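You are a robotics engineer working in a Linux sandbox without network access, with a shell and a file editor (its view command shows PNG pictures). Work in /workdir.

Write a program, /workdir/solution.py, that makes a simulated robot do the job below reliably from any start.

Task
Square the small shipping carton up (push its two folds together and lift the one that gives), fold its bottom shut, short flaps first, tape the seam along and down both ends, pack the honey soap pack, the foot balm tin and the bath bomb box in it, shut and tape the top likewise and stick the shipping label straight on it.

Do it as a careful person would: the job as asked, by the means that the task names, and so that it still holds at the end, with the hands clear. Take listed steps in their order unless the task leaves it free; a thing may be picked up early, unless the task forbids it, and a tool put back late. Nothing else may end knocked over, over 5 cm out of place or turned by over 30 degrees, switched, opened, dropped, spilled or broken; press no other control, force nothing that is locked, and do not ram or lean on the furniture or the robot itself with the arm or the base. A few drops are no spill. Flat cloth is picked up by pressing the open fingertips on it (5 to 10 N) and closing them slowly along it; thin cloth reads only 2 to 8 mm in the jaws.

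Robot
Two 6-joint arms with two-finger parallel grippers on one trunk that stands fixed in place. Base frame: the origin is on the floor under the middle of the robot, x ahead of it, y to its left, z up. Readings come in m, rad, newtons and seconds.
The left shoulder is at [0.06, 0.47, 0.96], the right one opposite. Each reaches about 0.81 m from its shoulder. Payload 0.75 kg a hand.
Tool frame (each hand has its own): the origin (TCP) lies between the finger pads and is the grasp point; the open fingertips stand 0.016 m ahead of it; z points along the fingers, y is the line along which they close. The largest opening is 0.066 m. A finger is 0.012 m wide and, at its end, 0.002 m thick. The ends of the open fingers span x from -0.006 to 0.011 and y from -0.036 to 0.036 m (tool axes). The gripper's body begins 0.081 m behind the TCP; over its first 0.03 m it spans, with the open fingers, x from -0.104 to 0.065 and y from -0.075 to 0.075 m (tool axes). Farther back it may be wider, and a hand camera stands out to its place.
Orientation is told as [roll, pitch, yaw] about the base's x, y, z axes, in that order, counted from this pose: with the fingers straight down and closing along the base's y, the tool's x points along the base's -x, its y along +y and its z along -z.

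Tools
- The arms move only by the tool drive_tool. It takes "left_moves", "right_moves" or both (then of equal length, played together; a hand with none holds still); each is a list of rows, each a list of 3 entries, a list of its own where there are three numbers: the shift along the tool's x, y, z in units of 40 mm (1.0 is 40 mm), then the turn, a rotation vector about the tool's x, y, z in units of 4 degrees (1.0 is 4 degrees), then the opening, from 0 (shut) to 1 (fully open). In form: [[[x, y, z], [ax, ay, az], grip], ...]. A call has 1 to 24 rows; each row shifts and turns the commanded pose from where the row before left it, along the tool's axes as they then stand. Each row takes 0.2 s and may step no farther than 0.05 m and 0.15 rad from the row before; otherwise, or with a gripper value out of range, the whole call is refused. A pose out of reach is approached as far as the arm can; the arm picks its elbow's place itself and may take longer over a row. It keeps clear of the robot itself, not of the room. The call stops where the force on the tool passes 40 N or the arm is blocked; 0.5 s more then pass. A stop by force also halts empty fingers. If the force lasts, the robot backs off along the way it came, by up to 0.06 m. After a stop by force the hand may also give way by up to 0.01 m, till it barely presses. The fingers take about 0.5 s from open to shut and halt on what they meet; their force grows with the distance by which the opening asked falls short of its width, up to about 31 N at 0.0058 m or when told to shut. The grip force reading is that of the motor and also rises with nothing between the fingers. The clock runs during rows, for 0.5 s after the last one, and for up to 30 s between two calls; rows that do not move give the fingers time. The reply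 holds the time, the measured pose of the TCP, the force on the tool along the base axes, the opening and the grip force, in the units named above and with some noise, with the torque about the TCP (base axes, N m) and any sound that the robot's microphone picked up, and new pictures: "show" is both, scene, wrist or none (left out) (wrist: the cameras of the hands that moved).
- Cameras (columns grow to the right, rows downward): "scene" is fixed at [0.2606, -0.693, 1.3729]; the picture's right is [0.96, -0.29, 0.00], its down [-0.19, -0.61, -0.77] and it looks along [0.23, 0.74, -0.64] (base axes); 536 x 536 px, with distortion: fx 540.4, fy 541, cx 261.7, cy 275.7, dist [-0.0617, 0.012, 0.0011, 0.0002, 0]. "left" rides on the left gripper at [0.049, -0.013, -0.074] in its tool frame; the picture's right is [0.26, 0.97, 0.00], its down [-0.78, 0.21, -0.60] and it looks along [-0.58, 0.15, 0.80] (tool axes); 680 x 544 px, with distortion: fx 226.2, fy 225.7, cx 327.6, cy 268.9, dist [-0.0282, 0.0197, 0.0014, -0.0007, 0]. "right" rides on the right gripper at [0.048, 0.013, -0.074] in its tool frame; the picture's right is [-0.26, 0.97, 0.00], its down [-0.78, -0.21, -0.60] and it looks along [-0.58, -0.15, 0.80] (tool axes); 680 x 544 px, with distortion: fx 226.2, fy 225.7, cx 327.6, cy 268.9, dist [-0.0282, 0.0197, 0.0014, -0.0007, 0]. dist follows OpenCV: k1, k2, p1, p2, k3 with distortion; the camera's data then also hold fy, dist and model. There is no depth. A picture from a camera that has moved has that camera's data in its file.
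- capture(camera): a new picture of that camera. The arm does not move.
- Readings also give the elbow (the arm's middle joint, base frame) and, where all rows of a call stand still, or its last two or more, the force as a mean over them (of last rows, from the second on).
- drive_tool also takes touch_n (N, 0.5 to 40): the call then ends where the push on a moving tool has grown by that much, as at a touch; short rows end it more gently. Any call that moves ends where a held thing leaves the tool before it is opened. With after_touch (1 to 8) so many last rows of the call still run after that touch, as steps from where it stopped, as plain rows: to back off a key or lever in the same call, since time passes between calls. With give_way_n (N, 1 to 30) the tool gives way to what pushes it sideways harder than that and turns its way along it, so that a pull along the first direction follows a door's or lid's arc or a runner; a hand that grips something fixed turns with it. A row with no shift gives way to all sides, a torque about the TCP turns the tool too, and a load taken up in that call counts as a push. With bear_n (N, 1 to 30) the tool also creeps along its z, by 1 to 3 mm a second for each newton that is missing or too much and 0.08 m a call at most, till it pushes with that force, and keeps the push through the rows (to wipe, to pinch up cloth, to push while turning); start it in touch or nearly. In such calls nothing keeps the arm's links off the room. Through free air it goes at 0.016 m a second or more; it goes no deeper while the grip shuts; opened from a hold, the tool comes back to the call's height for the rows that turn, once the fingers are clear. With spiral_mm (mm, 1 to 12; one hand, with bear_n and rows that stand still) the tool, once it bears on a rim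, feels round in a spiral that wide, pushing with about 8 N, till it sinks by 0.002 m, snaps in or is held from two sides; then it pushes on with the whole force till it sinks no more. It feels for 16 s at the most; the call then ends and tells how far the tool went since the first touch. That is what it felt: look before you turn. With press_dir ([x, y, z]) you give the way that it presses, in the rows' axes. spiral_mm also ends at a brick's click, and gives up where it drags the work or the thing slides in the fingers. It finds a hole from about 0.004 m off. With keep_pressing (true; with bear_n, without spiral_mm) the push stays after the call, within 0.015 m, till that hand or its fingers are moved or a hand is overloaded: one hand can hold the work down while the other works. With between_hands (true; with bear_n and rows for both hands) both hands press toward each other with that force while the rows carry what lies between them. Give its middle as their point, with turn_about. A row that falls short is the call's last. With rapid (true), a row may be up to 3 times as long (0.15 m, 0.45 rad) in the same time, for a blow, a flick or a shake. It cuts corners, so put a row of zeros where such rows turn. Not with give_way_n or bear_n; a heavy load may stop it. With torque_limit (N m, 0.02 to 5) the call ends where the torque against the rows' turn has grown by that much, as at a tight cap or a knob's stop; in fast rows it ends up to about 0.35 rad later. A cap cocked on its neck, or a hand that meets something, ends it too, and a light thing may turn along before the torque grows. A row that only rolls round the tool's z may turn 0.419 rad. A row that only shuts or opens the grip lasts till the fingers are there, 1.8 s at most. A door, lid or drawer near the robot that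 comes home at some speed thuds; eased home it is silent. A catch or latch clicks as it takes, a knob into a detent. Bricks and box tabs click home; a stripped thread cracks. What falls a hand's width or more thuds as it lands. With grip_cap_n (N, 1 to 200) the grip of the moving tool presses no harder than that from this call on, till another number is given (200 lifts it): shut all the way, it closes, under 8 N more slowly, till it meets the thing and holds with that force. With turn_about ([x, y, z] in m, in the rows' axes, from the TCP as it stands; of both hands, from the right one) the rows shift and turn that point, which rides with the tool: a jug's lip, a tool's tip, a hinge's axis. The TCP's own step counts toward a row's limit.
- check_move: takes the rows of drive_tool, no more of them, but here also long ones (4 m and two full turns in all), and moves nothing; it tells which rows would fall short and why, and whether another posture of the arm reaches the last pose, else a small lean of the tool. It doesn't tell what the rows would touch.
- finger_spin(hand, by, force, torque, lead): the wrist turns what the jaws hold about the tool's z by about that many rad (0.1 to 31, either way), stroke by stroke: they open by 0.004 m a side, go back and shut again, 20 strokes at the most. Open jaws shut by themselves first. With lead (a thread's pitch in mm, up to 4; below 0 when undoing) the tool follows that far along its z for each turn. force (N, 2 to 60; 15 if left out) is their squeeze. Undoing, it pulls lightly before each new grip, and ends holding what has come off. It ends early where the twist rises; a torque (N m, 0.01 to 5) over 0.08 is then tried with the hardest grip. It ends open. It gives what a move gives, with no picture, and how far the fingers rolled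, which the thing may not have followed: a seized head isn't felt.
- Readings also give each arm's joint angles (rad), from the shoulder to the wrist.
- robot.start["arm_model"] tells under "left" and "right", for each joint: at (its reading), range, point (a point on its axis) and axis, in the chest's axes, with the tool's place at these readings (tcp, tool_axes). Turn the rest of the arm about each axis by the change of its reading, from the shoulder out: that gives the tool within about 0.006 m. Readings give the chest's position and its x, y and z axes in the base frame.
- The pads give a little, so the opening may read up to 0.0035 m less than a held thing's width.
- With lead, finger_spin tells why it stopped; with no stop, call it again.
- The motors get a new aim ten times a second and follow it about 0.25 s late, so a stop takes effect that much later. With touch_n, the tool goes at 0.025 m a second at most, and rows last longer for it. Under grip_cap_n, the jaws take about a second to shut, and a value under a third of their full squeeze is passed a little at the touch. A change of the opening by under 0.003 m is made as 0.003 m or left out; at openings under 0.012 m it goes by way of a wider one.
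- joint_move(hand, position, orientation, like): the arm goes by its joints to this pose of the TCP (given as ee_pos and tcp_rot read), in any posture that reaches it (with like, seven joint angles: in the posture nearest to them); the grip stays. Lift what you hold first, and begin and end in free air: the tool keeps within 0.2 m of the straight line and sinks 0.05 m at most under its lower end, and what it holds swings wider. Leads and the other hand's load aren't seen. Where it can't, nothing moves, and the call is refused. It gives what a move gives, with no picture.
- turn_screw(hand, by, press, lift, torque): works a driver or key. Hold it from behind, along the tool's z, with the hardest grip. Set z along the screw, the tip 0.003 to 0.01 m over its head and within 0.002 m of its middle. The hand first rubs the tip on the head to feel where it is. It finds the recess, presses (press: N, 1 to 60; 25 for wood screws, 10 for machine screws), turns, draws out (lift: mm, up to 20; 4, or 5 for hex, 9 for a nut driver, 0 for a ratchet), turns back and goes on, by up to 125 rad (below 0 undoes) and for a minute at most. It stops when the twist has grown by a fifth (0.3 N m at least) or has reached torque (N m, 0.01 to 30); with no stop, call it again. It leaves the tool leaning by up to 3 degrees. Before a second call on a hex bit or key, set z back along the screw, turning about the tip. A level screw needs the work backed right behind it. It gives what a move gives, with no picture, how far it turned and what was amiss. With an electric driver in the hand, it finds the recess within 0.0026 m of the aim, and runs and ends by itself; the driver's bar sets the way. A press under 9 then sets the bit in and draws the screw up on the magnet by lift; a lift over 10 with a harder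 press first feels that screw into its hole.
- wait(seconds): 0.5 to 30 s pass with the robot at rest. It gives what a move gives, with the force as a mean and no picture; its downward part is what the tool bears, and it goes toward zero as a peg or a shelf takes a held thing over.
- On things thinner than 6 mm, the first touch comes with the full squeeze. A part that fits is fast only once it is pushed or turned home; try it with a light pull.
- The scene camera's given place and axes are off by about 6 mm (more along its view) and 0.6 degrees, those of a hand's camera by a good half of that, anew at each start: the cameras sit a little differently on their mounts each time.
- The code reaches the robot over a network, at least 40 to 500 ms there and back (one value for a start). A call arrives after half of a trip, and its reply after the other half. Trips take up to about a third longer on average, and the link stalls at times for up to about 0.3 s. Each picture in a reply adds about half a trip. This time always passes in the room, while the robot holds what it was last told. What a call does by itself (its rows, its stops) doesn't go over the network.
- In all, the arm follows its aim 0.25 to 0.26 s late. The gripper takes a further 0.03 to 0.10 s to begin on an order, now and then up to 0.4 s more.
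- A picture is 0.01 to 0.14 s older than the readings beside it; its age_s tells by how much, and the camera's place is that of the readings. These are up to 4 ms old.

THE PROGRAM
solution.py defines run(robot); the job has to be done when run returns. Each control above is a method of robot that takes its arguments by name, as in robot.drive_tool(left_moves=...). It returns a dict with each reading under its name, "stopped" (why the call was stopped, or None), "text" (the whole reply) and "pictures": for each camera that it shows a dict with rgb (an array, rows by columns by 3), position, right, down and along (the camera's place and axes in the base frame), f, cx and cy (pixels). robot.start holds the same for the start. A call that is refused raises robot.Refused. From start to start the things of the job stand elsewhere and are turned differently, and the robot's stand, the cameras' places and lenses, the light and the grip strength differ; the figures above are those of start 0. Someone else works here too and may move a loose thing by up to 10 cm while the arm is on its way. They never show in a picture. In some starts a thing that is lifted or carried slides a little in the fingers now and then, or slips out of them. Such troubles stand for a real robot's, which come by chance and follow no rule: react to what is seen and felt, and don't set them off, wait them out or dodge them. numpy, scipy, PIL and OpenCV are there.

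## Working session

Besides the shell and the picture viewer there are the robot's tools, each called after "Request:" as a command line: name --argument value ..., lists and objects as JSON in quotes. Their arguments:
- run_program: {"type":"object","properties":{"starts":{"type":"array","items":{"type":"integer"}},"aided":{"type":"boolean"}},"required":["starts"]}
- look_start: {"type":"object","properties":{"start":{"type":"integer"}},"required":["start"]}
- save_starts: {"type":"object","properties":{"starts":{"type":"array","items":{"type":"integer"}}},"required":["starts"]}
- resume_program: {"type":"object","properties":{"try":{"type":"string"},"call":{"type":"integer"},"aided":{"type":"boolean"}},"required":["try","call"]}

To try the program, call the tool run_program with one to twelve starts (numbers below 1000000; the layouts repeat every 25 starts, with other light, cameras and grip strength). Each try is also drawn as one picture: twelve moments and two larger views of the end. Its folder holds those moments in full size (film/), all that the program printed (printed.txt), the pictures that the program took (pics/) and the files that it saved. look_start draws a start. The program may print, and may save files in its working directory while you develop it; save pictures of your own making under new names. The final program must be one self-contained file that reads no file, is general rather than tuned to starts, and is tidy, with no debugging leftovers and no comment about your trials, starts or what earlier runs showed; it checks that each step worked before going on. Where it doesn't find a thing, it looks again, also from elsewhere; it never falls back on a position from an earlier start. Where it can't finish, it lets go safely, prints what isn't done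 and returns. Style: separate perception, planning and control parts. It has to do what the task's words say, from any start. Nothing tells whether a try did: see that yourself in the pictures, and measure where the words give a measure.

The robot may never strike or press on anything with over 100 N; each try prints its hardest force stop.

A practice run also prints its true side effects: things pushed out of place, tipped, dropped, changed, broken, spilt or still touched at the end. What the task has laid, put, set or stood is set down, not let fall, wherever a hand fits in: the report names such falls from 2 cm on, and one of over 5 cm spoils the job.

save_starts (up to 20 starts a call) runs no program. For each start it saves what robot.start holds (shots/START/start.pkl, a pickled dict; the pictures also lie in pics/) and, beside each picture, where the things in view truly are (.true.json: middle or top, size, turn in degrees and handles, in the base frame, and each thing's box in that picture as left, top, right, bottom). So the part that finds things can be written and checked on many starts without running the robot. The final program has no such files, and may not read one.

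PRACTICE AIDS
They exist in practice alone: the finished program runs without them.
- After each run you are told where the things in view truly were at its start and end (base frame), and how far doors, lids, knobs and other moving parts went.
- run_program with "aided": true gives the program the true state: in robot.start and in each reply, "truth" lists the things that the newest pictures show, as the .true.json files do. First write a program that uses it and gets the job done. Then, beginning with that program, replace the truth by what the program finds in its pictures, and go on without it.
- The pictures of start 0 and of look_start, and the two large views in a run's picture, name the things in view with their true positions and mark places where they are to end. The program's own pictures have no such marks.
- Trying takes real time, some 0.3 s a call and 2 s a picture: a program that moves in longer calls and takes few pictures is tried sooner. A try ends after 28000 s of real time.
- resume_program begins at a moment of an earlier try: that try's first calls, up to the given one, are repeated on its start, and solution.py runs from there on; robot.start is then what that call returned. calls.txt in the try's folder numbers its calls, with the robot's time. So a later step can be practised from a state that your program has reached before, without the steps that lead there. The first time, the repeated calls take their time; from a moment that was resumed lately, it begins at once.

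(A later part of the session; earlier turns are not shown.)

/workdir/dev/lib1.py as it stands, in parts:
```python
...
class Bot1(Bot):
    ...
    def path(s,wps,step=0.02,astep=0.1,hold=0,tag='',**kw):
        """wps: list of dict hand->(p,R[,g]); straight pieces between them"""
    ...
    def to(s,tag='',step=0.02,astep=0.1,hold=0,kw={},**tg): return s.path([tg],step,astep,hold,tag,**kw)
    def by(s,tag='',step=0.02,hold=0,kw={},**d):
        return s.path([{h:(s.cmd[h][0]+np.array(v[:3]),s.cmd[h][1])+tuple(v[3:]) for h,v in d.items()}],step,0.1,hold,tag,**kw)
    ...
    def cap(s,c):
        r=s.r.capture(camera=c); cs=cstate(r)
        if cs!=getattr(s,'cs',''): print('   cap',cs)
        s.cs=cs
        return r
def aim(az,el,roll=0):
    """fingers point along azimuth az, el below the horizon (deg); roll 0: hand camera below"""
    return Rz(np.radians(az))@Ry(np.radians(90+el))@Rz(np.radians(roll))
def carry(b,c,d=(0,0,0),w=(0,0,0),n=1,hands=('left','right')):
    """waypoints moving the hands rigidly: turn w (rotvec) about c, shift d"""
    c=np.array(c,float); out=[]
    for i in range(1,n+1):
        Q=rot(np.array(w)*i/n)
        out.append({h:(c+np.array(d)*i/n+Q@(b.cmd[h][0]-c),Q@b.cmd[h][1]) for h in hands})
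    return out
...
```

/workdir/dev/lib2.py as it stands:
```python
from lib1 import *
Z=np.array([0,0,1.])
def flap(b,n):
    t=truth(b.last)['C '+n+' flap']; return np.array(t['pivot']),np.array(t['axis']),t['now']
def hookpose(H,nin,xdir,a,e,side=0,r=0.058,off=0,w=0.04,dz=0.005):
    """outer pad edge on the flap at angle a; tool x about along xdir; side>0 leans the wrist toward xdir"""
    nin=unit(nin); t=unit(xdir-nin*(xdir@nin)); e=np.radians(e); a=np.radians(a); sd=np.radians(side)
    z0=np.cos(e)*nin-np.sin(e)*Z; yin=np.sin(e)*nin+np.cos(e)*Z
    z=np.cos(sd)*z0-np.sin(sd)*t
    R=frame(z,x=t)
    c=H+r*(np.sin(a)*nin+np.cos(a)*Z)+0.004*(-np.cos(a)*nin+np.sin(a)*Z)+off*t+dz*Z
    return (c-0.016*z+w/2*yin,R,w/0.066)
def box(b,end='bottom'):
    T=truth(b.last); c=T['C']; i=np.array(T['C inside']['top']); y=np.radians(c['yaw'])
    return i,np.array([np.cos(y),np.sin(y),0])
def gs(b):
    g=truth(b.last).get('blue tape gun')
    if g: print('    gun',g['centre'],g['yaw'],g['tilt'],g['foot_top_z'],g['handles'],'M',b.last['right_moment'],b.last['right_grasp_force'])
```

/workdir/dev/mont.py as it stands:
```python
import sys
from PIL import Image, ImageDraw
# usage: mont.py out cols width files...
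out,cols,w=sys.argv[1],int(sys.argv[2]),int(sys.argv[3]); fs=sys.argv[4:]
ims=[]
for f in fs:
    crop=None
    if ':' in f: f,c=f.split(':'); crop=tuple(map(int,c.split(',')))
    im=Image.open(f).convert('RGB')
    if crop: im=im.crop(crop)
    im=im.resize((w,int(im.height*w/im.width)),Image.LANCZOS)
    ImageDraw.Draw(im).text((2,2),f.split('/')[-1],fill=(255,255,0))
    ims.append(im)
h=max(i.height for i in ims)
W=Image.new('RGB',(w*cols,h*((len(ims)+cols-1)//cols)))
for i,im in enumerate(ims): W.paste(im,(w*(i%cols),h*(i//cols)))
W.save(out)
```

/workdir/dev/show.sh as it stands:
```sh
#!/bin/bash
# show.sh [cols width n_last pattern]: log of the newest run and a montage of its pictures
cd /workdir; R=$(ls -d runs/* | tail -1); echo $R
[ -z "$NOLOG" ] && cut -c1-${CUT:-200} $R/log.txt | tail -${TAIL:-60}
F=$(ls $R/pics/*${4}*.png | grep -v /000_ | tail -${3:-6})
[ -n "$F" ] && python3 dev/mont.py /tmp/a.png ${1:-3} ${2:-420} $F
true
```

```bash
cd /workdir; TAIL=90 CUT=200 dev/show.sh 2 500 3; tail -2 runs/038*/calls.txt
```

```text
runs/038_start2
restored /workdir/runs/036_start2/data.pkl push
[back] t=211 L[ 0.34  -0.102  0.874] e[  3.   4. -24.] F[ 3. -5. -0.] w29 a2
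      C[0.388, -0.152, 0.866] y1.0 t90 Bb=-0 Bt=1 bw=88 Fb=-0 Ft=-2 Lb=138 lw=92 Rb=81 Rt=-0 rw=92
[up] t=213 L[ 0.339 -0.102  0.944] e[  3.   4. -34.] F[-0.  1. -2.] w29 a3
      C[0.388, -0.152, 0.866] y1.0 t90 Bb=-0 Bt=1 bw=88 Fb=-0 Ft=-2 Lb=98 lw=92 Rb=81 Rt=-0 rw=92
[up] t=214 L[ 0.337 -0.067  1.029] e[  0.  -1. -28.] F[ 1. -2.  0.] w29 a3
      C[0.388, -0.151, 0.866] y0.0 t90 Bb=-0 Bt=1 bw=88 Fb=-0 Ft=-1 Lb=97 lw=92 Rb=81 Rt=-0 rw=92
[away] t=216 L[0.337 0.134 1.047] e[  1.  -0. -11.] F[ 1. -2.  1.] w29 a2
J left t=218.7 None err mm [-2.4 -1.4 -5.1] deg [ 0.7  0.3 -0.4] [0.613, 0.325, 0.0, 1.901, 1.803, 0.983, -2.232]
[pre] t=220 L[0.381 0.044 0.979] e[ 1.  2. -6.] F[ 0. -0.  0.] w66 a1 R[ 0.447 -0.147  0.979] e[-4.  0. -6.] F[-1.  0.  4.] w2 a1
[fold20] t=222 L[0.374 0.005 0.98 ] e[  7.  10. -10.] F[-2.  6.  2.] w66 a2 R[ 0.446 -0.148  0.979] e[  7. -14.  -6.] F[ 0. -4.  3.] w2 a2
      C[0.387, -0.154, 0.866] y0.0 t90 Bb=10 Bt=1 bw=88 Fb=1 Ft=0 Lb=97 lw=92 Rb=81 Rt=-0 rw=92
[fold30] t=224 L[ 0.378 -0.003  0.979] e[12. 12. -8.] F[-2.  8.  3.] w66 a2 R[ 0.446 -0.149  0.979] e[  7. -15.  -6.] F[ 0. -6.  3.] w3 a2
      C[0.387, -0.157, 0.866] y1.0 t90 Bb=16 Bt=1 bw=90 Fb=2 Ft=2 Lb=97 lw=90 Rb=81 Rt=-0 rw=90
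[fold45] t=225 L[ 0.379 -0.017  0.976] e[ 7. 10. -4.] F[-5.  9.  6.] w66 a1 R[ 0.449 -0.153  0.979] e[  5. -15.  -6.] F[-0. -6.  2.] w3 a2
      C[0.389, -0.161, 0.866] y1.0 t90 Bb=26 Bt=-0 bw=89 Fb=3 Ft=4 Lb=97 lw=91 Rb=82 Rt=-0 rw=91
[fold60] t=227 L[ 0.379 -0.031  0.967] e[ 2.  4. -1.] F[-4.  6.  7.] w66 a1 R[ 0.451 -0.154  0.979] e[  3. -10.  -6.] F[ 0. -3.  5.] w3 a2
      C[0.391, -0.162, 0.866] y1.0 t90 Bb=44 Bt=0 bw=88 Fb=2 Ft=4 Lb=97 lw=92 Rb=85 Rt=-0 rw=92
[fold90] t=229 L[ 0.383 -0.042  0.94 ] e[3. 3. 0.] F[-2.  2.  8.] w66 a1 R[ 0.45  -0.153  0.979] e[-0. -6. -6.] F[-2. -4.  3.] w3 a1
      C[0.391, -0.16, 0.866] y1.0 t90 Bb=81 Bt=2 bw=88 Fb=1 Ft=2 Lb=97 lw=92 Rb=89 Rt=-0 rw=92
[press] t=230 L[ 0.384 -0.046  0.932] e[ 4. -0. 11.] F[-0.  1.  9.] w66 a1
      C[0.391, -0.159, 0.866] y1.0 t90 Bb=90 Bt=2 bw=88 Fb=1 Ft=2 Lb=97 lw=92 Rb=90 Rt=-0 rw=92
[open] t=232 R[ 0.449 -0.151  0.978] e[-1. -5. -8.] F[-1. -1.  0.] w33 a1
      C[0.391, -0.158, 0.866] y1.0 t90 Bb=90 Bt=2 bw=88 Fb=1 Ft=2 Lb=97 lw=92 Rb=90 Rt=-0 rw=92
[up] t=233 R[ 0.45  -0.15   1.029] e[  0.  -3. -16.] F[-2. -1. -1.] w33 a2
[away] t=235 R[ 0.451 -0.268  1.052] e[  1.  -1. -13.] F[2. 2. 1.] w33 a2
J right t=239.1 None err mm [-0.5  1.2 -3.5] deg [-0.4  0.5  0.1] [0.194, 0.23, 0.0, 2.056, -1.587, -1.309, 0.881]
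[pre] t=240 L[ 0.383 -0.046  0.932] e[ 3. -1. 11.] F[-0.  0. 10.] w66 a1 R[ 0.406 -0.198  0.979] e[ 0. -1. -5.] F[-1. -1.  1.] w66 a1
[fold20] t=243 L[ 0.377 -0.05   0.932] e[ 4. -1. 10.] F[-0.  1. 10.] w66 a1 R[ 0.399 -0.157  0.976] e[  3.  -7. -12.] F[-0. -3.  1.] w66 a2
      C[0.391, -0.149, 0.866] y1.0 t90 Bb=90 Bt=9 bw=88 Fb=5 Ft=-1 Lb=97 lw=92 Rb=90 Rt=-0 rw=92
[fold30] t=244 L[ 0.376 -0.05   0.931] e[ 3. -1. 10.] F[-0.  0. 10.] w66 a1 R[ 0.399 -0.148  0.975] e[  3.  -8. -10.] F[ 0. -3.  2.] w66 a2
      C[0.391, -0.142, 0.866] y1.0 t91 Bb=90 Bt=14 bw=88 Fb=6 Ft=-1 Lb=97 lw=92 Rb=90 Rt=-0 rw=92
[fold45] t=246 L[ 0.376 -0.049  0.929] e[ 1. -1.  8.] F[-1.  1.  9.] w66 a1 R[ 0.4   -0.137  0.972] e[ 0. -7. -6.] F[-3. -5.  3.] w66 a1
      C[0.391, -0.135, 0.866] y1.0 t91 Bb=90 Bt=18 bw=88 Fb=10 Ft=-1 Lb=97 lw=92 Rb=92 Rt=-0 rw=92
[fold60] t=247 L[ 0.377 -0.048  0.928] e[-1. -2.  7.] F[-3.  5. 11.] w66 a1 R[ 0.407 -0.132  0.96 ] e[  4. -10.  -7.] F[-2. -8.  2.] w66 a1
      C[0.393, -0.132, 0.866] y2.0 t91 Bb=90 Bt=18 bw=88 Fb=14 Ft=-2 Lb=97 lw=92 Rb=92 Rt=-0 rw=92
[fold90] t=249 L[ 0.383 -0.044  0.928] e[3. 1. 7.] F[-1.  6. 11.] w66 a1 R[ 0.42  -0.131  0.931] e[ 14. -19.  -9.] F[ 0. -9.  1.] w66 a3
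      C[0.409, -0.118, 0.866] y9.0 t91 Bb=90 Bt=16 bw=88 Fb=7 Ft=-2 Lb=97 lw=92 Rb=92 Rt=-0 rw=92
[press] t=251 R[ 0.421 -0.131  0.922] e[ 15. -18.  -7.] F[ 0. -9.  3.] w66 a3
      C[0.411, -0.116, 0.866] y10.0 t91 Bb=90 Bt=16 bw=88 Fb=4 Ft=-2 Lb=97 lw=92 Rb=92 Rt=-0 rw=92
134 250.6 s drive_tool
135 250.9 s capture
```

```bash
cd /workdir
cat > solution.py <<'E'
import os,sys,time
sys.path.insert(0,'/workdir/dev')
from lib2 import *
def run(robot):
    b=Bot1(robot)
    c,d=box(b); n=np.cross(Z,d)
    b.by('ease',left=[0,0,0.02]); b.by('shift',left=[-0.055,0,0]); b.by('press',left=[0,0,-0.02],hold=1)
    HF=flap(b,'front bottom')[0]
    b.by('press',right=[0,0,-0.003],hold=1)
    for i in range(3): b.path(carry(b,HF-[0,0,0.006],w=-d*np.radians(15),n=3,hands=('right',)),tag='bend',hold=1)
    b.cap('scene')
    b.path(carry(b,HF-[0,0,0.006],w=d*np.radians(22),n=3,hands=('right',)),tag='unbend',hold=1)
    b.by('open',right=[0,0,0,0.45],hold=2)
    p,R=b.cmd['right']; b.to('out',right=(p-0.05*R[:,2]+[0,0,0.01],R))
    H=flap(b,'front bottom')[0]+0.05*d
    def P(a): return hookpose(H,n,-d,a,np.interp(a,[0,45,90],[60,65,75]),0,w=0.03,r=0.055,dz=0.006)
    p,R,g=P(5); b.to('pre',right=(p+[0,0,0.05],R,g),step=0.04); b.to('pre',right=P(5),hold=1)
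    lo=5
    for a in (30,45,70,95):
        b.path([{'right':P(t)} for t in np.linspace(lo,a,int((a-lo)/7)+1)[1:]],tag='fold%d'%a,hold=1); lo=a
    b.by('press',right=[0,0,-0.008],hold=1); b.cap('scene')
    b.by('ease',left=[0,0,0.024]); b.by('over',left=[0,-0.04,0],step=0.01); b.by('press',left=[0,0,-0.028],hold=1)
    b.by('up',right=[0,-0.02,0.07]); b.by('away',right=[0,-0.15,0.03],step=0.04); b.cap('scene')
E
```

```text
(no output)
```

Request:
resume_program --try "runs/038_start2" --call 122 --aided true

```text
start 2: the program crashed; ended at 238 s after 6 calls; force stops 0; side effects: gift carton back bottom is still touched; gift carton front bottom is still touched; picture: runs/039_start2/film.png
truly, at the start (base frame, m): small shipping carton middle [0.445, -0.145, 0.742], turned -90.0 degrees; honey soap pack middle [0.461, 0.181, 0.754], turned 15.0 degrees; small shipping carton inside top [0.4, -0.145, 0.818], turned -90.0 degrees; foot balm tin middle [0.426, 0.086, 0.756], turned -16.0 degrees; bath bomb box middle [0.329, 0.103, 0.761], turned 121.0 degrees; shipping label middle [0.585, 0.125, 0.815], turned -90.0 degrees; small shipping carton left bottom flap middle [0.36, -0.11, 0.748], turned to 0.0 degrees (shut 90.0, open 0.0); small shipping carton front bottom flap middle [0.356, -0.145, 0.742], turned to 0.0 degrees (shut 90.0, open 0.0); small shipping carton back bottom flap middle [0.356, -0.295, 0.751], turned to 0.0 degrees (shut 90.0, open 0.0); small shipping carton left wall middle [0.445, -0.11, 0.748], turned to 2.0 degrees (shut 90.0, open 0.0); small shipping carton back wall middle [0.445, -0.295, 0.751], turned to 178.0 degrees (shut 90.0, open 0.0); label feeder middle [0.611, 0.125, 0.777], turned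 -90.0 degrees; small shipping carton left top flap middle [0.53, -0.11, 0.748], turned to 0.0 degrees (shut 90.0, open 0.0); small shipping carton front top flap middle [0.534, -0.145, 0.742], turned to 0.0 degrees (shut 90.0, open 0.0); small shipping carton back top flap middle [0.534, -0.295, 0.751], turned to 0.0 degrees (shut 90.0, open 0.0)
truly, at the end (base frame, m): small shipping carton middle [0.391, -0.154, 0.866], turned 1.0 degrees; honey soap pack middle [0.461, 0.181, 0.754], turned 15.0 degrees; small shipping carton inside top [0.39, -0.077, 0.911], turned 1.0 degrees; foot balm tin middle [0.424, 0.104, 0.756], turned -15.0 degrees; bath bomb box middle [0.329, 0.103, 0.761], turned 121.0 degrees; shipping label middle [0.585, 0.125, 0.815], turned -90.0 degrees; small shipping carton left bottom flap middle [0.314, -0.076, 0.909], turned to 96.7 degrees (shut 90.0, open 0.0); small shipping carton back bottom flap middle [0.385, -0.038, 0.917], turned to 90.3 degrees (shut 90.0, open 0.0); small shipping carton front bottom flap middle [0.391, -0.135, 0.951], turned to 28.5 degrees (shut 90.0, open 0.0); small shipping carton right bottom flap middle [0.461, -0.077, 0.913], turned to 90.0 degrees (shut 90.0, open 0.0); small shipping carton left wall middle [0.276, -0.078, 0.866], turned to 91.7 degrees (shut 90.0, open 0.0); small shipping carton right wall middle [0.5, -0.076, 0.866], turned to 91.7 degrees (shut 90.0, open 0.0); small shipping carton front top flap middle [0.391, -0.155, 0.778], turned to -1.9 degrees (shut 90.0, open 0.0); small shipping carton right top flap middle [0.5, -0.076, 0.781], turned to -0.0 degrees (shut 90.0, open 0.0); label feeder middle [0.611, 0.125, 0.777], turned -90.0 degrees; leaflet middle [0.824, -0.22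, 0.873], turned -90.0 degrees
truly, parts that move: small shipping carton left bottom flap turns from 90 (shut) to 0 (open) degrees: 0 at the start, 0 to 138.3 on the way, 96.7 at the end; small shipping carton front bottom flap turns from 90 (shut) to 0 (open) degrees: 0 at the start, -0.1 to 28.5 on the way, 28.5 at the end; small shipping carton back bottom flap turns from 90 (shut) to 0 (open) degrees: 0 at the start, -0.2 to 90.3 on the way, 90.3 at the end; small shipping carton left wall turns from 90 (shut) to 0 (open) degrees: 2 at the start, 2 to 92.4 on the way, 91.7 at the end; small shipping carton back wall turns from 90 (shut) to 0 (open) degrees: 178 at the start, 87.6 to 178 on the way, 88.3 at the end; small shipping carton left top flap turns from 90 (shut) to 0 (open) degrees: 0 at the start, 0 to 0 on the way, 0 at the end; small shipping carton front top flap turns from 90 (shut) to 0 (open) degrees: 0 at the start, -2 to 4.2 on the way, -1.9 at the end; small shipping carton back top flap turns from 90 (shut) to 0 (open) degrees: 0 at the start, -0.2 to 5.7 on the way, 5.7 at the end
Traceback (most recent call last):
  File "solution.py", line 10, in run
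    for i in range(3): b.path(carry(b,HF-[0,0,0.006],w=-d*np.radians(15),n=3,hands=('right',)),tag='bend',hold=1)
                       ~~~~~~^^^^^^^^^^^^^^^^^^^^^^^^^^^^^^^^^^^^^^^^^^^^^^^^^^^^^^^^^^^^^^^^^^^^^^^^^^^^^^^^^^^^
  File "/workdir/dev/lib1.py", line 59, in path
    if bad and getattr(s,'strict',True): raise RuntimeError('no ik '+tag)
                                         ^^^^^^^^^^^^^^^^^^^^^^^^^^^^^^^^
RuntimeError: no ik bend
```

```bash
cd /workdir; TAIL=90 CUT=200 dev/show.sh 3 420 3; tail -2 runs/039*/calls.txt
```

```text
runs/039_start2
restored /workdir/runs/038_start2/data.pkl press
[ease] t=231 L[ 0.381 -0.043  0.932] e[ 1.  2. -9.] F[ 1. -1.  4.] w66 a1
      C[0.391, -0.158, 0.866] y1.0 t90 Bb=90 Bt=2 bw=88 Fb=1 Ft=1 Lb=97 lw=92 Rb=90 Rt=-0 rw=92
[shift] t=233 L[ 0.327 -0.046  0.933] e[ 2. -1. -8.] F[ 1. -1.  3.] w66 a1
[press] t=234 L[ 0.329 -0.047  0.933] e[ 4. -2. 11.] F[ 1. -0. 10.] w66 a2
      C[0.391, -0.158, 0.866] y1.0 t90 Bb=90 Bt=3 bw=88 Fb=1 Ft=1 Lb=97 lw=92 Rb=90 Rt=-0 rw=92
[press] t=235 R[ 0.451 -0.151  0.979] e[ 0. -4. -3.] F[-2. -2.  6.] w3 a1
      C[0.391, -0.157, 0.866] y1.0 t90 Bb=90 Bt=3 bw=88 Fb=0 Ft=0 Lb=97 lw=92 Rb=90 Rt=-0 rw=92
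[bend] t=236 R[ 0.45  -0.134  0.978] e[ 0. -5.  1.] F[-3. -3.  9.] w3 a1
      C[0.391, -0.154, 0.866] y1.0 t90 Bb=90 Bt=5 bw=88 Fb=14 Ft=-1 Lb=97 lw=92 Rb=90 Rt=-0 rw=92
[bend] t=238 R[ 0.45  -0.118  0.972] e[ 0. -5.  5.] F[-2. -3. 11.] w3 a1
      C[0.391, -0.154, 0.866] y1.0 t90 Bb=90 Bt=6 bw=88 Fb=28 Ft=-2 Lb=97 lw=92 Rb=90 Rt=-0 rw=92
  NO IK right [ 0.4495 -0.0995  0.954 ] [ 0.9903  0.9859  0.4966 -0.7369  1.9507  0.6734]
127 236.5 s drive_tool
128 238.1 s drive_tool
ls: cannot access 'runs/039_start2/pics/**.png': No such file or directory
```

```bash
cd /workdir; cat > solution.py <<'E'
import os,sys,time
sys.path.insert(0,'/workdir/dev')
from lib2 import *
def run(robot):
    b=Bot1(robot)
    c,d=box(b); n=np.cross(Z,d)
    HF=flap(b,'front bottom')[0]
    b.path(carry(b,HF-[0,0,0.006],w=d*np.radians(16),n=3,hands=('right',)),tag='unbend',hold=1)
    b.by('open',right=[0,0,0,0.45],hold=2)
    p,R=b.cmd['right']; b.to('out',right=(p+[0,-0.005,0.05],aim(0,70)))
    H=flap(b,'front bottom')[0]+0.05*d
    def P(a): return hookpose(H,n,-d,a,np.interp(a,[0,45,90],[60,65,75]),0,w=0.03,r=0.06,dz=0.008)
    p,R,g=P(0); b.to('pre',right=(p+[0,0,0.05],R,g),step=0.04); b.to('pre',right=P(0),hold=1)
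    lo=0
    for a in (20,30,45,70,95):
        b.path([{'right':P(t)} for t in np.linspace(lo,a,int((a-lo)/7)+1)[1:]],tag='fold%d'%a,hold=1); lo=a
    b.by('press',right=[0,0,-0.008],hold=1); b.cap('scene')
    b.by('ease',left=[0,0,0.032]); b.by('over',left=[0,-0.04,0],step=0.01); b.by('press',left=[0,0,-0.036],hold=1)
    b.by('up',right=[0,-0.02,0.07]); b.by('away',right=[0,-0.15,0.03],step=0.04); b.cap('scene')
E
```

```text
(no output)
```

Request:
resume_program --try "runs/039_start2" --call 128 --aided true

```text
start 2: the program crashed; ended at 262 s after 16 calls; force stops 0; side effects: gift carton back bottom is still touched; picture: runs/040_start2/film.png
truly, at the start (base frame, m): small shipping carton middle [0.445, -0.145, 0.742], turned -90.0 degrees; honey soap pack middle [0.461, 0.181, 0.754], turned 15.0 degrees; small shipping carton inside top [0.4, -0.145, 0.818], turned -90.0 degrees; foot balm tin middle [0.426, 0.086, 0.756], turned -16.0 degrees; bath bomb box middle [0.329, 0.103, 0.761], turned 121.0 degrees; shipping label middle [0.585, 0.125, 0.815], turned -90.0 degrees; small shipping carton left bottom flap middle [0.36, -0.11, 0.748], turned to 0.0 degrees (shut 90.0, open 0.0); small shipping carton front bottom flap middle [0.356, -0.145, 0.742], turned to 0.0 degrees (shut 90.0, open 0.0); small shipping carton back bottom flap middle [0.356, -0.295, 0.751], turned to 0.0 degrees (shut 90.0, open 0.0); small shipping carton left wall middle [0.445, -0.11, 0.748], turned to 2.0 degrees (shut 90.0, open 0.0); small shipping carton back wall middle [0.445, -0.295, 0.751], turned to 178.0 degrees (shut 90.0, open 0.0); label feeder middle [0.611, 0.125, 0.777], turned -90.0 degrees; small shipping carton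 left top flap middle [0.53, -0.11, 0.748], turned to 0.0 degrees (shut 90.0, open 0.0); small shipping carton front top flap middle [0.534, -0.145, 0.742], turned to 0.0 degrees (shut 90.0, open 0.0); small shipping carton back top flap middle [0.534, -0.295, 0.751], turned to 0.0 degrees (shut 90.0, open 0.0)
truly, at the end (base frame, m): small shipping carton middle [0.401, -0.12, 0.866], turned 10.0 degrees; honey soap pack middle [0.461, 0.181, 0.754], turned 15.0 degrees; small shipping carton inside top [0.388, -0.044, 0.911], turned 10.0 degrees; foot balm tin middle [0.424, 0.104, 0.756], turned -15.0 degrees; bath bomb box middle [0.329, 0.103, 0.761], turned 121.0 degrees; shipping label middle [0.585, 0.125, 0.815], turned -90.0 degrees; small shipping carton front bottom flap middle [0.401, -0.115, 0.955], turned to 7.2 degrees (shut 90.0, open 0.0); small shipping carton left bottom flap middle [0.317, -0.058, 0.909], turned to 96.6 degrees (shut 90.0, open 0.0); small shipping carton right bottom flap middle [0.462, -0.03, 0.914], turned to 89.2 degrees (shut 90.0, open 0.0); small shipping carton back bottom flap middle [0.385, -0.004, 0.925], turned to 77.6 degrees (shut 90.0, open 0.0); small shipping carton left wall middle [0.28, -0.064, 0.866], turned to 88.4 degrees (shut 90.0, open 0.0); small shipping carton back wall middle [0.378, 0.032, 0.866], turned to 91.6 degrees (shut 90.0, open 0.0); small shipping carton front top flap middle [0.401, -0.118, 0.778], turned to 2.7 degrees (shut 90.0, open 0.0); small shipping carton back top flap middle [0.377, 0.034, 0.778], turned to -3.3 degrees (shut 90.0, open 0.0); label feeder middle [0.611, 0.125, 0.777], turned -90.0 degrees; leaflet middle [0.824, -0.22, 0.873], turned -90.0 degrees
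truly, parts that move: small shipping carton left bottom flap turns from 90 (shut) to 0 (open) degrees: 0 at the start, 0 to 96.7 on the way, 96.6 at the end; small shipping carton front bottom flap turns from 90 (shut) to 0 (open) degrees: 0 at the start, 0 to 28.5 on the way, 7.2 at the end; small shipping carton back bottom flap turns from 90 (shut) to 0 (open) degrees: 0 at the start, 0 to 90.4 on the way, 77.6 at the end; small shipping carton left wall turns from 90 (shut) to 0 (open) degrees: 2 at the start, 2 to 91.7 on the way, 88.4 at the end; small shipping carton back wall turns from 90 (shut) to 0 (open) degrees: 178 at the start, 88.3 to 178 on the way, 91.6 at the end; small shipping carton left top flap turns from 90 (shut) to 0 (open) degrees: 0 at the start, 0 to 0 on the way, 0 at the end; small shipping carton front top flap turns from 90 (shut) to 0 (open) degrees: 0 at the start, -4.9 to 2.7 on the way, 2.7 at the end; small shipping carton back top flap turns from 90 (shut) to 0 (open) degrees: 0 at the start, -3.3 to 12.1 on the way, -3.3 at the end
Traceback (most recent call last):
  File "solution.py", line 19, in run
    b.by('up',right=[0,-0.02,0.07]); b.by('away',right=[0,-0.15,0.03],step=0.04); b.cap('scene')
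    ~~~~^^^^^^^^^^^^^^^^^^^^^^^^^^^
  File "/workdir/dev/lib1.py", line 84, in by
    return s.path([{h:(s.cmd[h][0]+np.array(v[:3]),s.cmd[h][1])+tuple(v[3:]) for h,v in d.items()}],step,0.1,hold,tag,**kw)
           ~~~~~~^^^^^^^^^^^^^^^^^^^^^^^^^^^^^^^^^^^^^^^^^^^^^^^^^^^^^^^^^^^^^^^^^^^^^^^^^^^^^^^^^^^^^^^^^^^^^^^^^^^^^^^^^^
  File "/workdir/dev/lib1.py", line 69, in path
    if s.last['stopped'] and 'touch_n' not in kw and getattr(s,'strict',True): raise RuntimeError('stopped '+tag)
                                                                               ^^^^^^^^^^^^^^^^^^^^^^^^^^^^^^^^^^
RuntimeError: stopped up
```

```bash
cd /workdir; TAIL=90 CUT=200 dev/show.sh 2 500 3; tail -2 runs/040*/calls.txt
```

```text
runs/040_start2
restored /workdir/runs/039_start2/data.pkl bend
[unbend] t=240 R[ 0.45  -0.131  0.977] e[ 0. -2.  1.] F[-1. -1. 12.] w3 a1
      C[0.391, -0.153, 0.866] y1.0 t90 Bb=90 Bt=6 bw=88 Fb=16 Ft=-2 Lb=97 lw=92 Rb=90 rw=92
[open] t=242 R[ 0.45  -0.131  0.978] e[ 0. -2.  1.] F[0. 1. 1.] w29 a1
      C[0.391, -0.156, 0.866] y1.0 t90 Bb=90 Bt=4 bw=88 Fb=11 Ft=0 Lb=97 lw=92 Rb=90 rw=92
[out] t=243 R[ 0.45  -0.135  1.007] e[ -0.  -1. -19.] F[3. 2. 0.] w29 a2
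[pre] t=246 R[ 0.443 -0.155  1.04 ] e[  2.  -1. -17.] F[2. 2. 1.] w29 a2
[pre] t=247 R[ 0.44  -0.156  0.998] e[-1. -2. -8.] F[1. 1. 1.] w29 a2
[fold20] t=248 R[ 0.439 -0.138  0.994] e[ -2.  -6. -10.] F[-2. -2. -1.] w29 a1
      C[0.391, -0.156, 0.866] y1.0 t90 Bb=90 Bt=4 bw=88 Fb=12 Ft=0 Lb=97 lw=92 Rb=90 rw=92
[fold30] t=250 R[ 0.442 -0.131  0.991] e[ 1. -9. -9.] F[-2. -4.  1.] w29 a1
      C[0.392, -0.154, 0.866] y1.0 t90 Bb=90 Bt=5 bw=88 Fb=15 Ft=-1 Lb=97 lw=92 Rb=90 rw=92
[fold45] t=251 R[ 0.442 -0.12   0.982] e[  2. -11.  -9.] F[-1. -3.  1.] w29 a2
      C[0.396, -0.144, 0.866] y3.0 t90 Bb=90 Bt=9 bw=89 Fb=16 Ft=-1 Lb=97 lw=91 Rb=90 rw=91
[fold70] t=253 R[ 0.443 -0.103  0.964] e[  4. -12.  -5.] F[-1. -4.  3.] w30 a1
      C[0.407, -0.126, 0.866] y10.0 t91 Bb=90 Bt=12 bw=90 Fb=15 Ft=-1 Lb=97 lw=90 Rb=90 rw=90
[fold95] t=254 R[ 0.446 -0.095  0.942] e[  6. -10.  -1.] F[ 1. -2.  5.] w30 a1
      C[0.406, -0.113, 0.866] y10.0 t90 Bb=90 Bt=12 bw=90 Fb=7 Ft=-5 Lb=97 lw=90 Rb=90 rw=90
[press] t=255 R[ 0.446 -0.095  0.934] e[  6. -10.  -1.] F[ 1. -1.  4.] w30 a1
      C[0.407, -0.113, 0.866] y11.0 t90 Bb=90 Bt=12 bw=90 Fb=5 Ft=-5 Lb=97 lw=90 Rb=90 rw=90
[ease] t=257 L[ 0.325 -0.042  0.936] e[  0.   3. -18.] F[ 1. -2.  1.] w66 a2
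      C[0.403, -0.108, 0.866] y10.0 t90 Bb=86 Bt=7 bw=90 Fb=5 Ft=-4 Lb=97 lw=90 Rb=89 rw=90
[over] t=258 L[ 0.327 -0.078  0.945] e[ 2.  7. -9.] F[-3.  5.  3.] w66 a1
      C[0.404, -0.11, 0.866] y10.0 t90 Bb=73 Bt=4 bw=90 Fb=6 Ft=-3 Lb=97 lw=90 Rb=88 rw=90
[press] t=260 L[ 0.33  -0.086  0.943] e[ 5. -0. 26.] F[-5. 10. 22.] w66 a2
      C[0.406, -0.116, 0.866] y10.0 t90 Bb=83 Bt=-1 bw=90 Fb=6 Ft=1 Lb=97 lw=90 Rb=89 rw=90
STOP stopped in row 3 (right hand): the held thing left the tool; the commanded pose is now the
[up] t=262 R[ 0.437 -0.102  0.956] e[0. 0. 0.] F[2. 1. 0.] w29 a0
      C[0.401, -0.12, 0.866] y10.0 t90 Bb=78 Bt=-3 bw=92 Fb=7 Ft=3 Lb=97 lw=88 Rb=89 rw=88
143 259.7 s drive_tool
144 261.5 s drive_tool
```

```bash
cd /workdir; ls; ls runs | tail -5; cat dev/lib0.py
```

```text
dev
pics
runs
shots
solution.py
start0
036_start2
037_start2
038_start2
039_start2
040_start2
import numpy as np, time, os, sys, json, pickle
from scipy.spatial.transform import Rotation as Rot
R0=np.diag([-1.,1.,-1.])
def rot(v): return Rot.from_rotvec(v).as_matrix()
def rv(R): return Rot.from_matrix(R).as_rotvec()
def rpy(a): return Rot.from_euler('xyz',a).as_matrix()@R0
def unit(v):
    v=np.asarray(v,float); return v/np.linalg.norm(v)
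def frame(z,x=None,y=None):
    z=unit(z)
    if x is not None:
        x=np.asarray(x,float); x=unit(x-z*(x@z)); y=np.cross(z,x)
    else:
        y=np.asarray(y,float); y=unit(y-z*(y@z)); x=np.cross(y,z)
    return np.stack([x,y,z],1)
class Bot:
    def __init__(s,robot):
        s.r=robot; s.last=robot.start
        s.cmd={h:s.meas(h) for h in ('left','right')}
        s.g={'left':1.,'right':1.}
    def meas(s,h): return np.array(s.last[h+'_ee_pos']),rpy(s.last[h+'_tcp_rot'])
    def go(s,step=0.03,astep=0.12,hold=0,kw={},**tg):
        n=1
        for h,t in tg.items():
            p,R=s.cmd[h]
            n=max(n,int(np.ceil(np.linalg.norm(np.array(t[0])-p)/step)),int(np.ceil(np.linalg.norm(rv(R.T@t[1]))/astep)))
        rows={}
        for h,t in tg.items():
            p,R=s.cmd[h]; w=rv(R.T@t[1]); d=(np.array(t[0])-p)/n
            if len(t)>2: s.g[h]=t[2]
            rows[h]=[]
            for i in range(n):
                Ri=R@rot(w*i/n)
                rows[h].append([(Ri.T@d/0.04).tolist(),(np.degrees(w/n)/4).tolist(),s.g[h]])
            rows[h]+=[[[0,0,0],[0,0,0],s.g[h]]]*hold
            s.cmd[h]=(np.array(t[0],float),t[1])
        for i in range(0,n+hold,24):
            s.last=s.r.drive_tool(**{h+'_moves':r[i:i+24] for h,r in rows.items()},**kw)
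            if s.last['stopped']: print('STOP',s.last['stopped']); break
        for h in tg:
            p,R=s.meas(h)
            print(h,'t=%.1f'%s.last['time'],'cmd',s.cmd[h][0].round(4),'err mm',((p-s.cmd[h][0])*1e3).round(1),'deg',np.degrees(rv(R@s.cmd[h][1].T)).round(1),'F',s.last[h+'_ft_force'],'q',s.last[h+'_joint angles'])
        return s.last
SIGN={'left':-1,'right':1}
LO=np.array([-3.05433,-1.81514,0.03491,-3.05433,-1.8326,-3.05433]); HI=np.array([3.05433,1.22173,3.10669,3.05433,2.19911,3.05433])
def Rz(a): c,s=np.cos(a),np.sin(a); return np.array([[c,-s,0],[s,c,0],[0,0,1.]])
def Ry(a): c,s=np.cos(a),np.sin(a); return np.array([[c,0,s],[0,1.,0],[-s,0,c]])
def Rx(a): c,s=np.cos(a),np.sin(a); return np.array([[1.,0,0],[0,c,-s],[0,s,c]])
def shoulder(h): return np.array([0.06,-0.47*SIGN[h],0.96])
def fk(h,q):
    s=SIGN[h]; A=Rz(s*q[0]); B=A@Ry(q[1]+q[2])
    w=shoulder(h)+A@Ry(q[1])@[0.0596,0,0.3]+B@[0,0,0.3]
    R=B@Rz(s*q[3])@Ry(q[4])@Rz(s*q[5])
    return w+0.2*R[:,2],R
def ik_all(h,p,R):
    s=SIGN[h]; w=np.asarray(p)-0.2*R[:,2]-shoulder(h)
    a=np.arctan2(w[1],w[0]); r=np.hypot(w[0],w[1]); d=np.hypot(r,w[2])
    L1=np.hypot(.0596,.3);L2=.3; off=np.arctan2(.0596,.3)
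    c=(d*d-L1*L1-L2*L2)/(2*L1*L2)
    if abs(c)>1: return []
    e=np.arccos(c); q2=e+off
    q1=np.arctan2(r,w[2])-np.arctan2(L2*np.sin(e),L1+L2*np.cos(e))-off
    M=(Rz(a)@Ry(q1+q2)).T@R
    out=[]
    for sg in (1,-1):
        b=sg*np.arccos(np.clip(M[2,2],-1,1))
        q3=np.arctan2(sg*M[1,2],sg*M[0,2]); q5=np.arctan2(sg*M[2,1],-sg*M[2,0])
        q=np.array([s*a,q1,q2,s*q3,b,s*q5])
        if (q>=LO).all() and (q<=HI).all(): out.append(q)
    return out
def q6(r,h): q=r[h+'_joint angles']; return np.array([q[0],q[1],q[3],q[4],q[5],q[6]])
def q7(q): return [float(x) for x in (q[0],q[1],0,q[2],q[3],q[4],q[5])]
CAMP={'left':np.array([0.049,-0.013,-0.074]),'right':np.array([0.048,0.013,-0.074])}
CAMZ={'left':unit([-0.58,0.15,0.80]),'right':unit([-0.58,-0.15,0.80])}
def to_rpy(R): return Rot.from_matrix(R@R0.T).as_euler('xyz').tolist()
def jmove(b,h,p,R,like=None):
    kw={} if like is None else {'like':q7(like)}
    b.last=b.r.joint_move(hand=h,position=[float(x) for x in p],orientation=to_rpy(R),**kw)
    b.cmd[h]=(np.array(p,float),R)
    pm,Rm=b.meas(h)
    print('J',h,'t=%.1f'%b.last['time'],b.last['stopped'],'err mm',((pm-p)*1e3).round(1),'deg',np.degrees(rv(Rm@R.T)).round(1),b.last[h+'_joint angles'])
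def truth(r):
    return {t['name'].replace('small shipping carton','C').strip():t for t in r.get('truth',[])}
```

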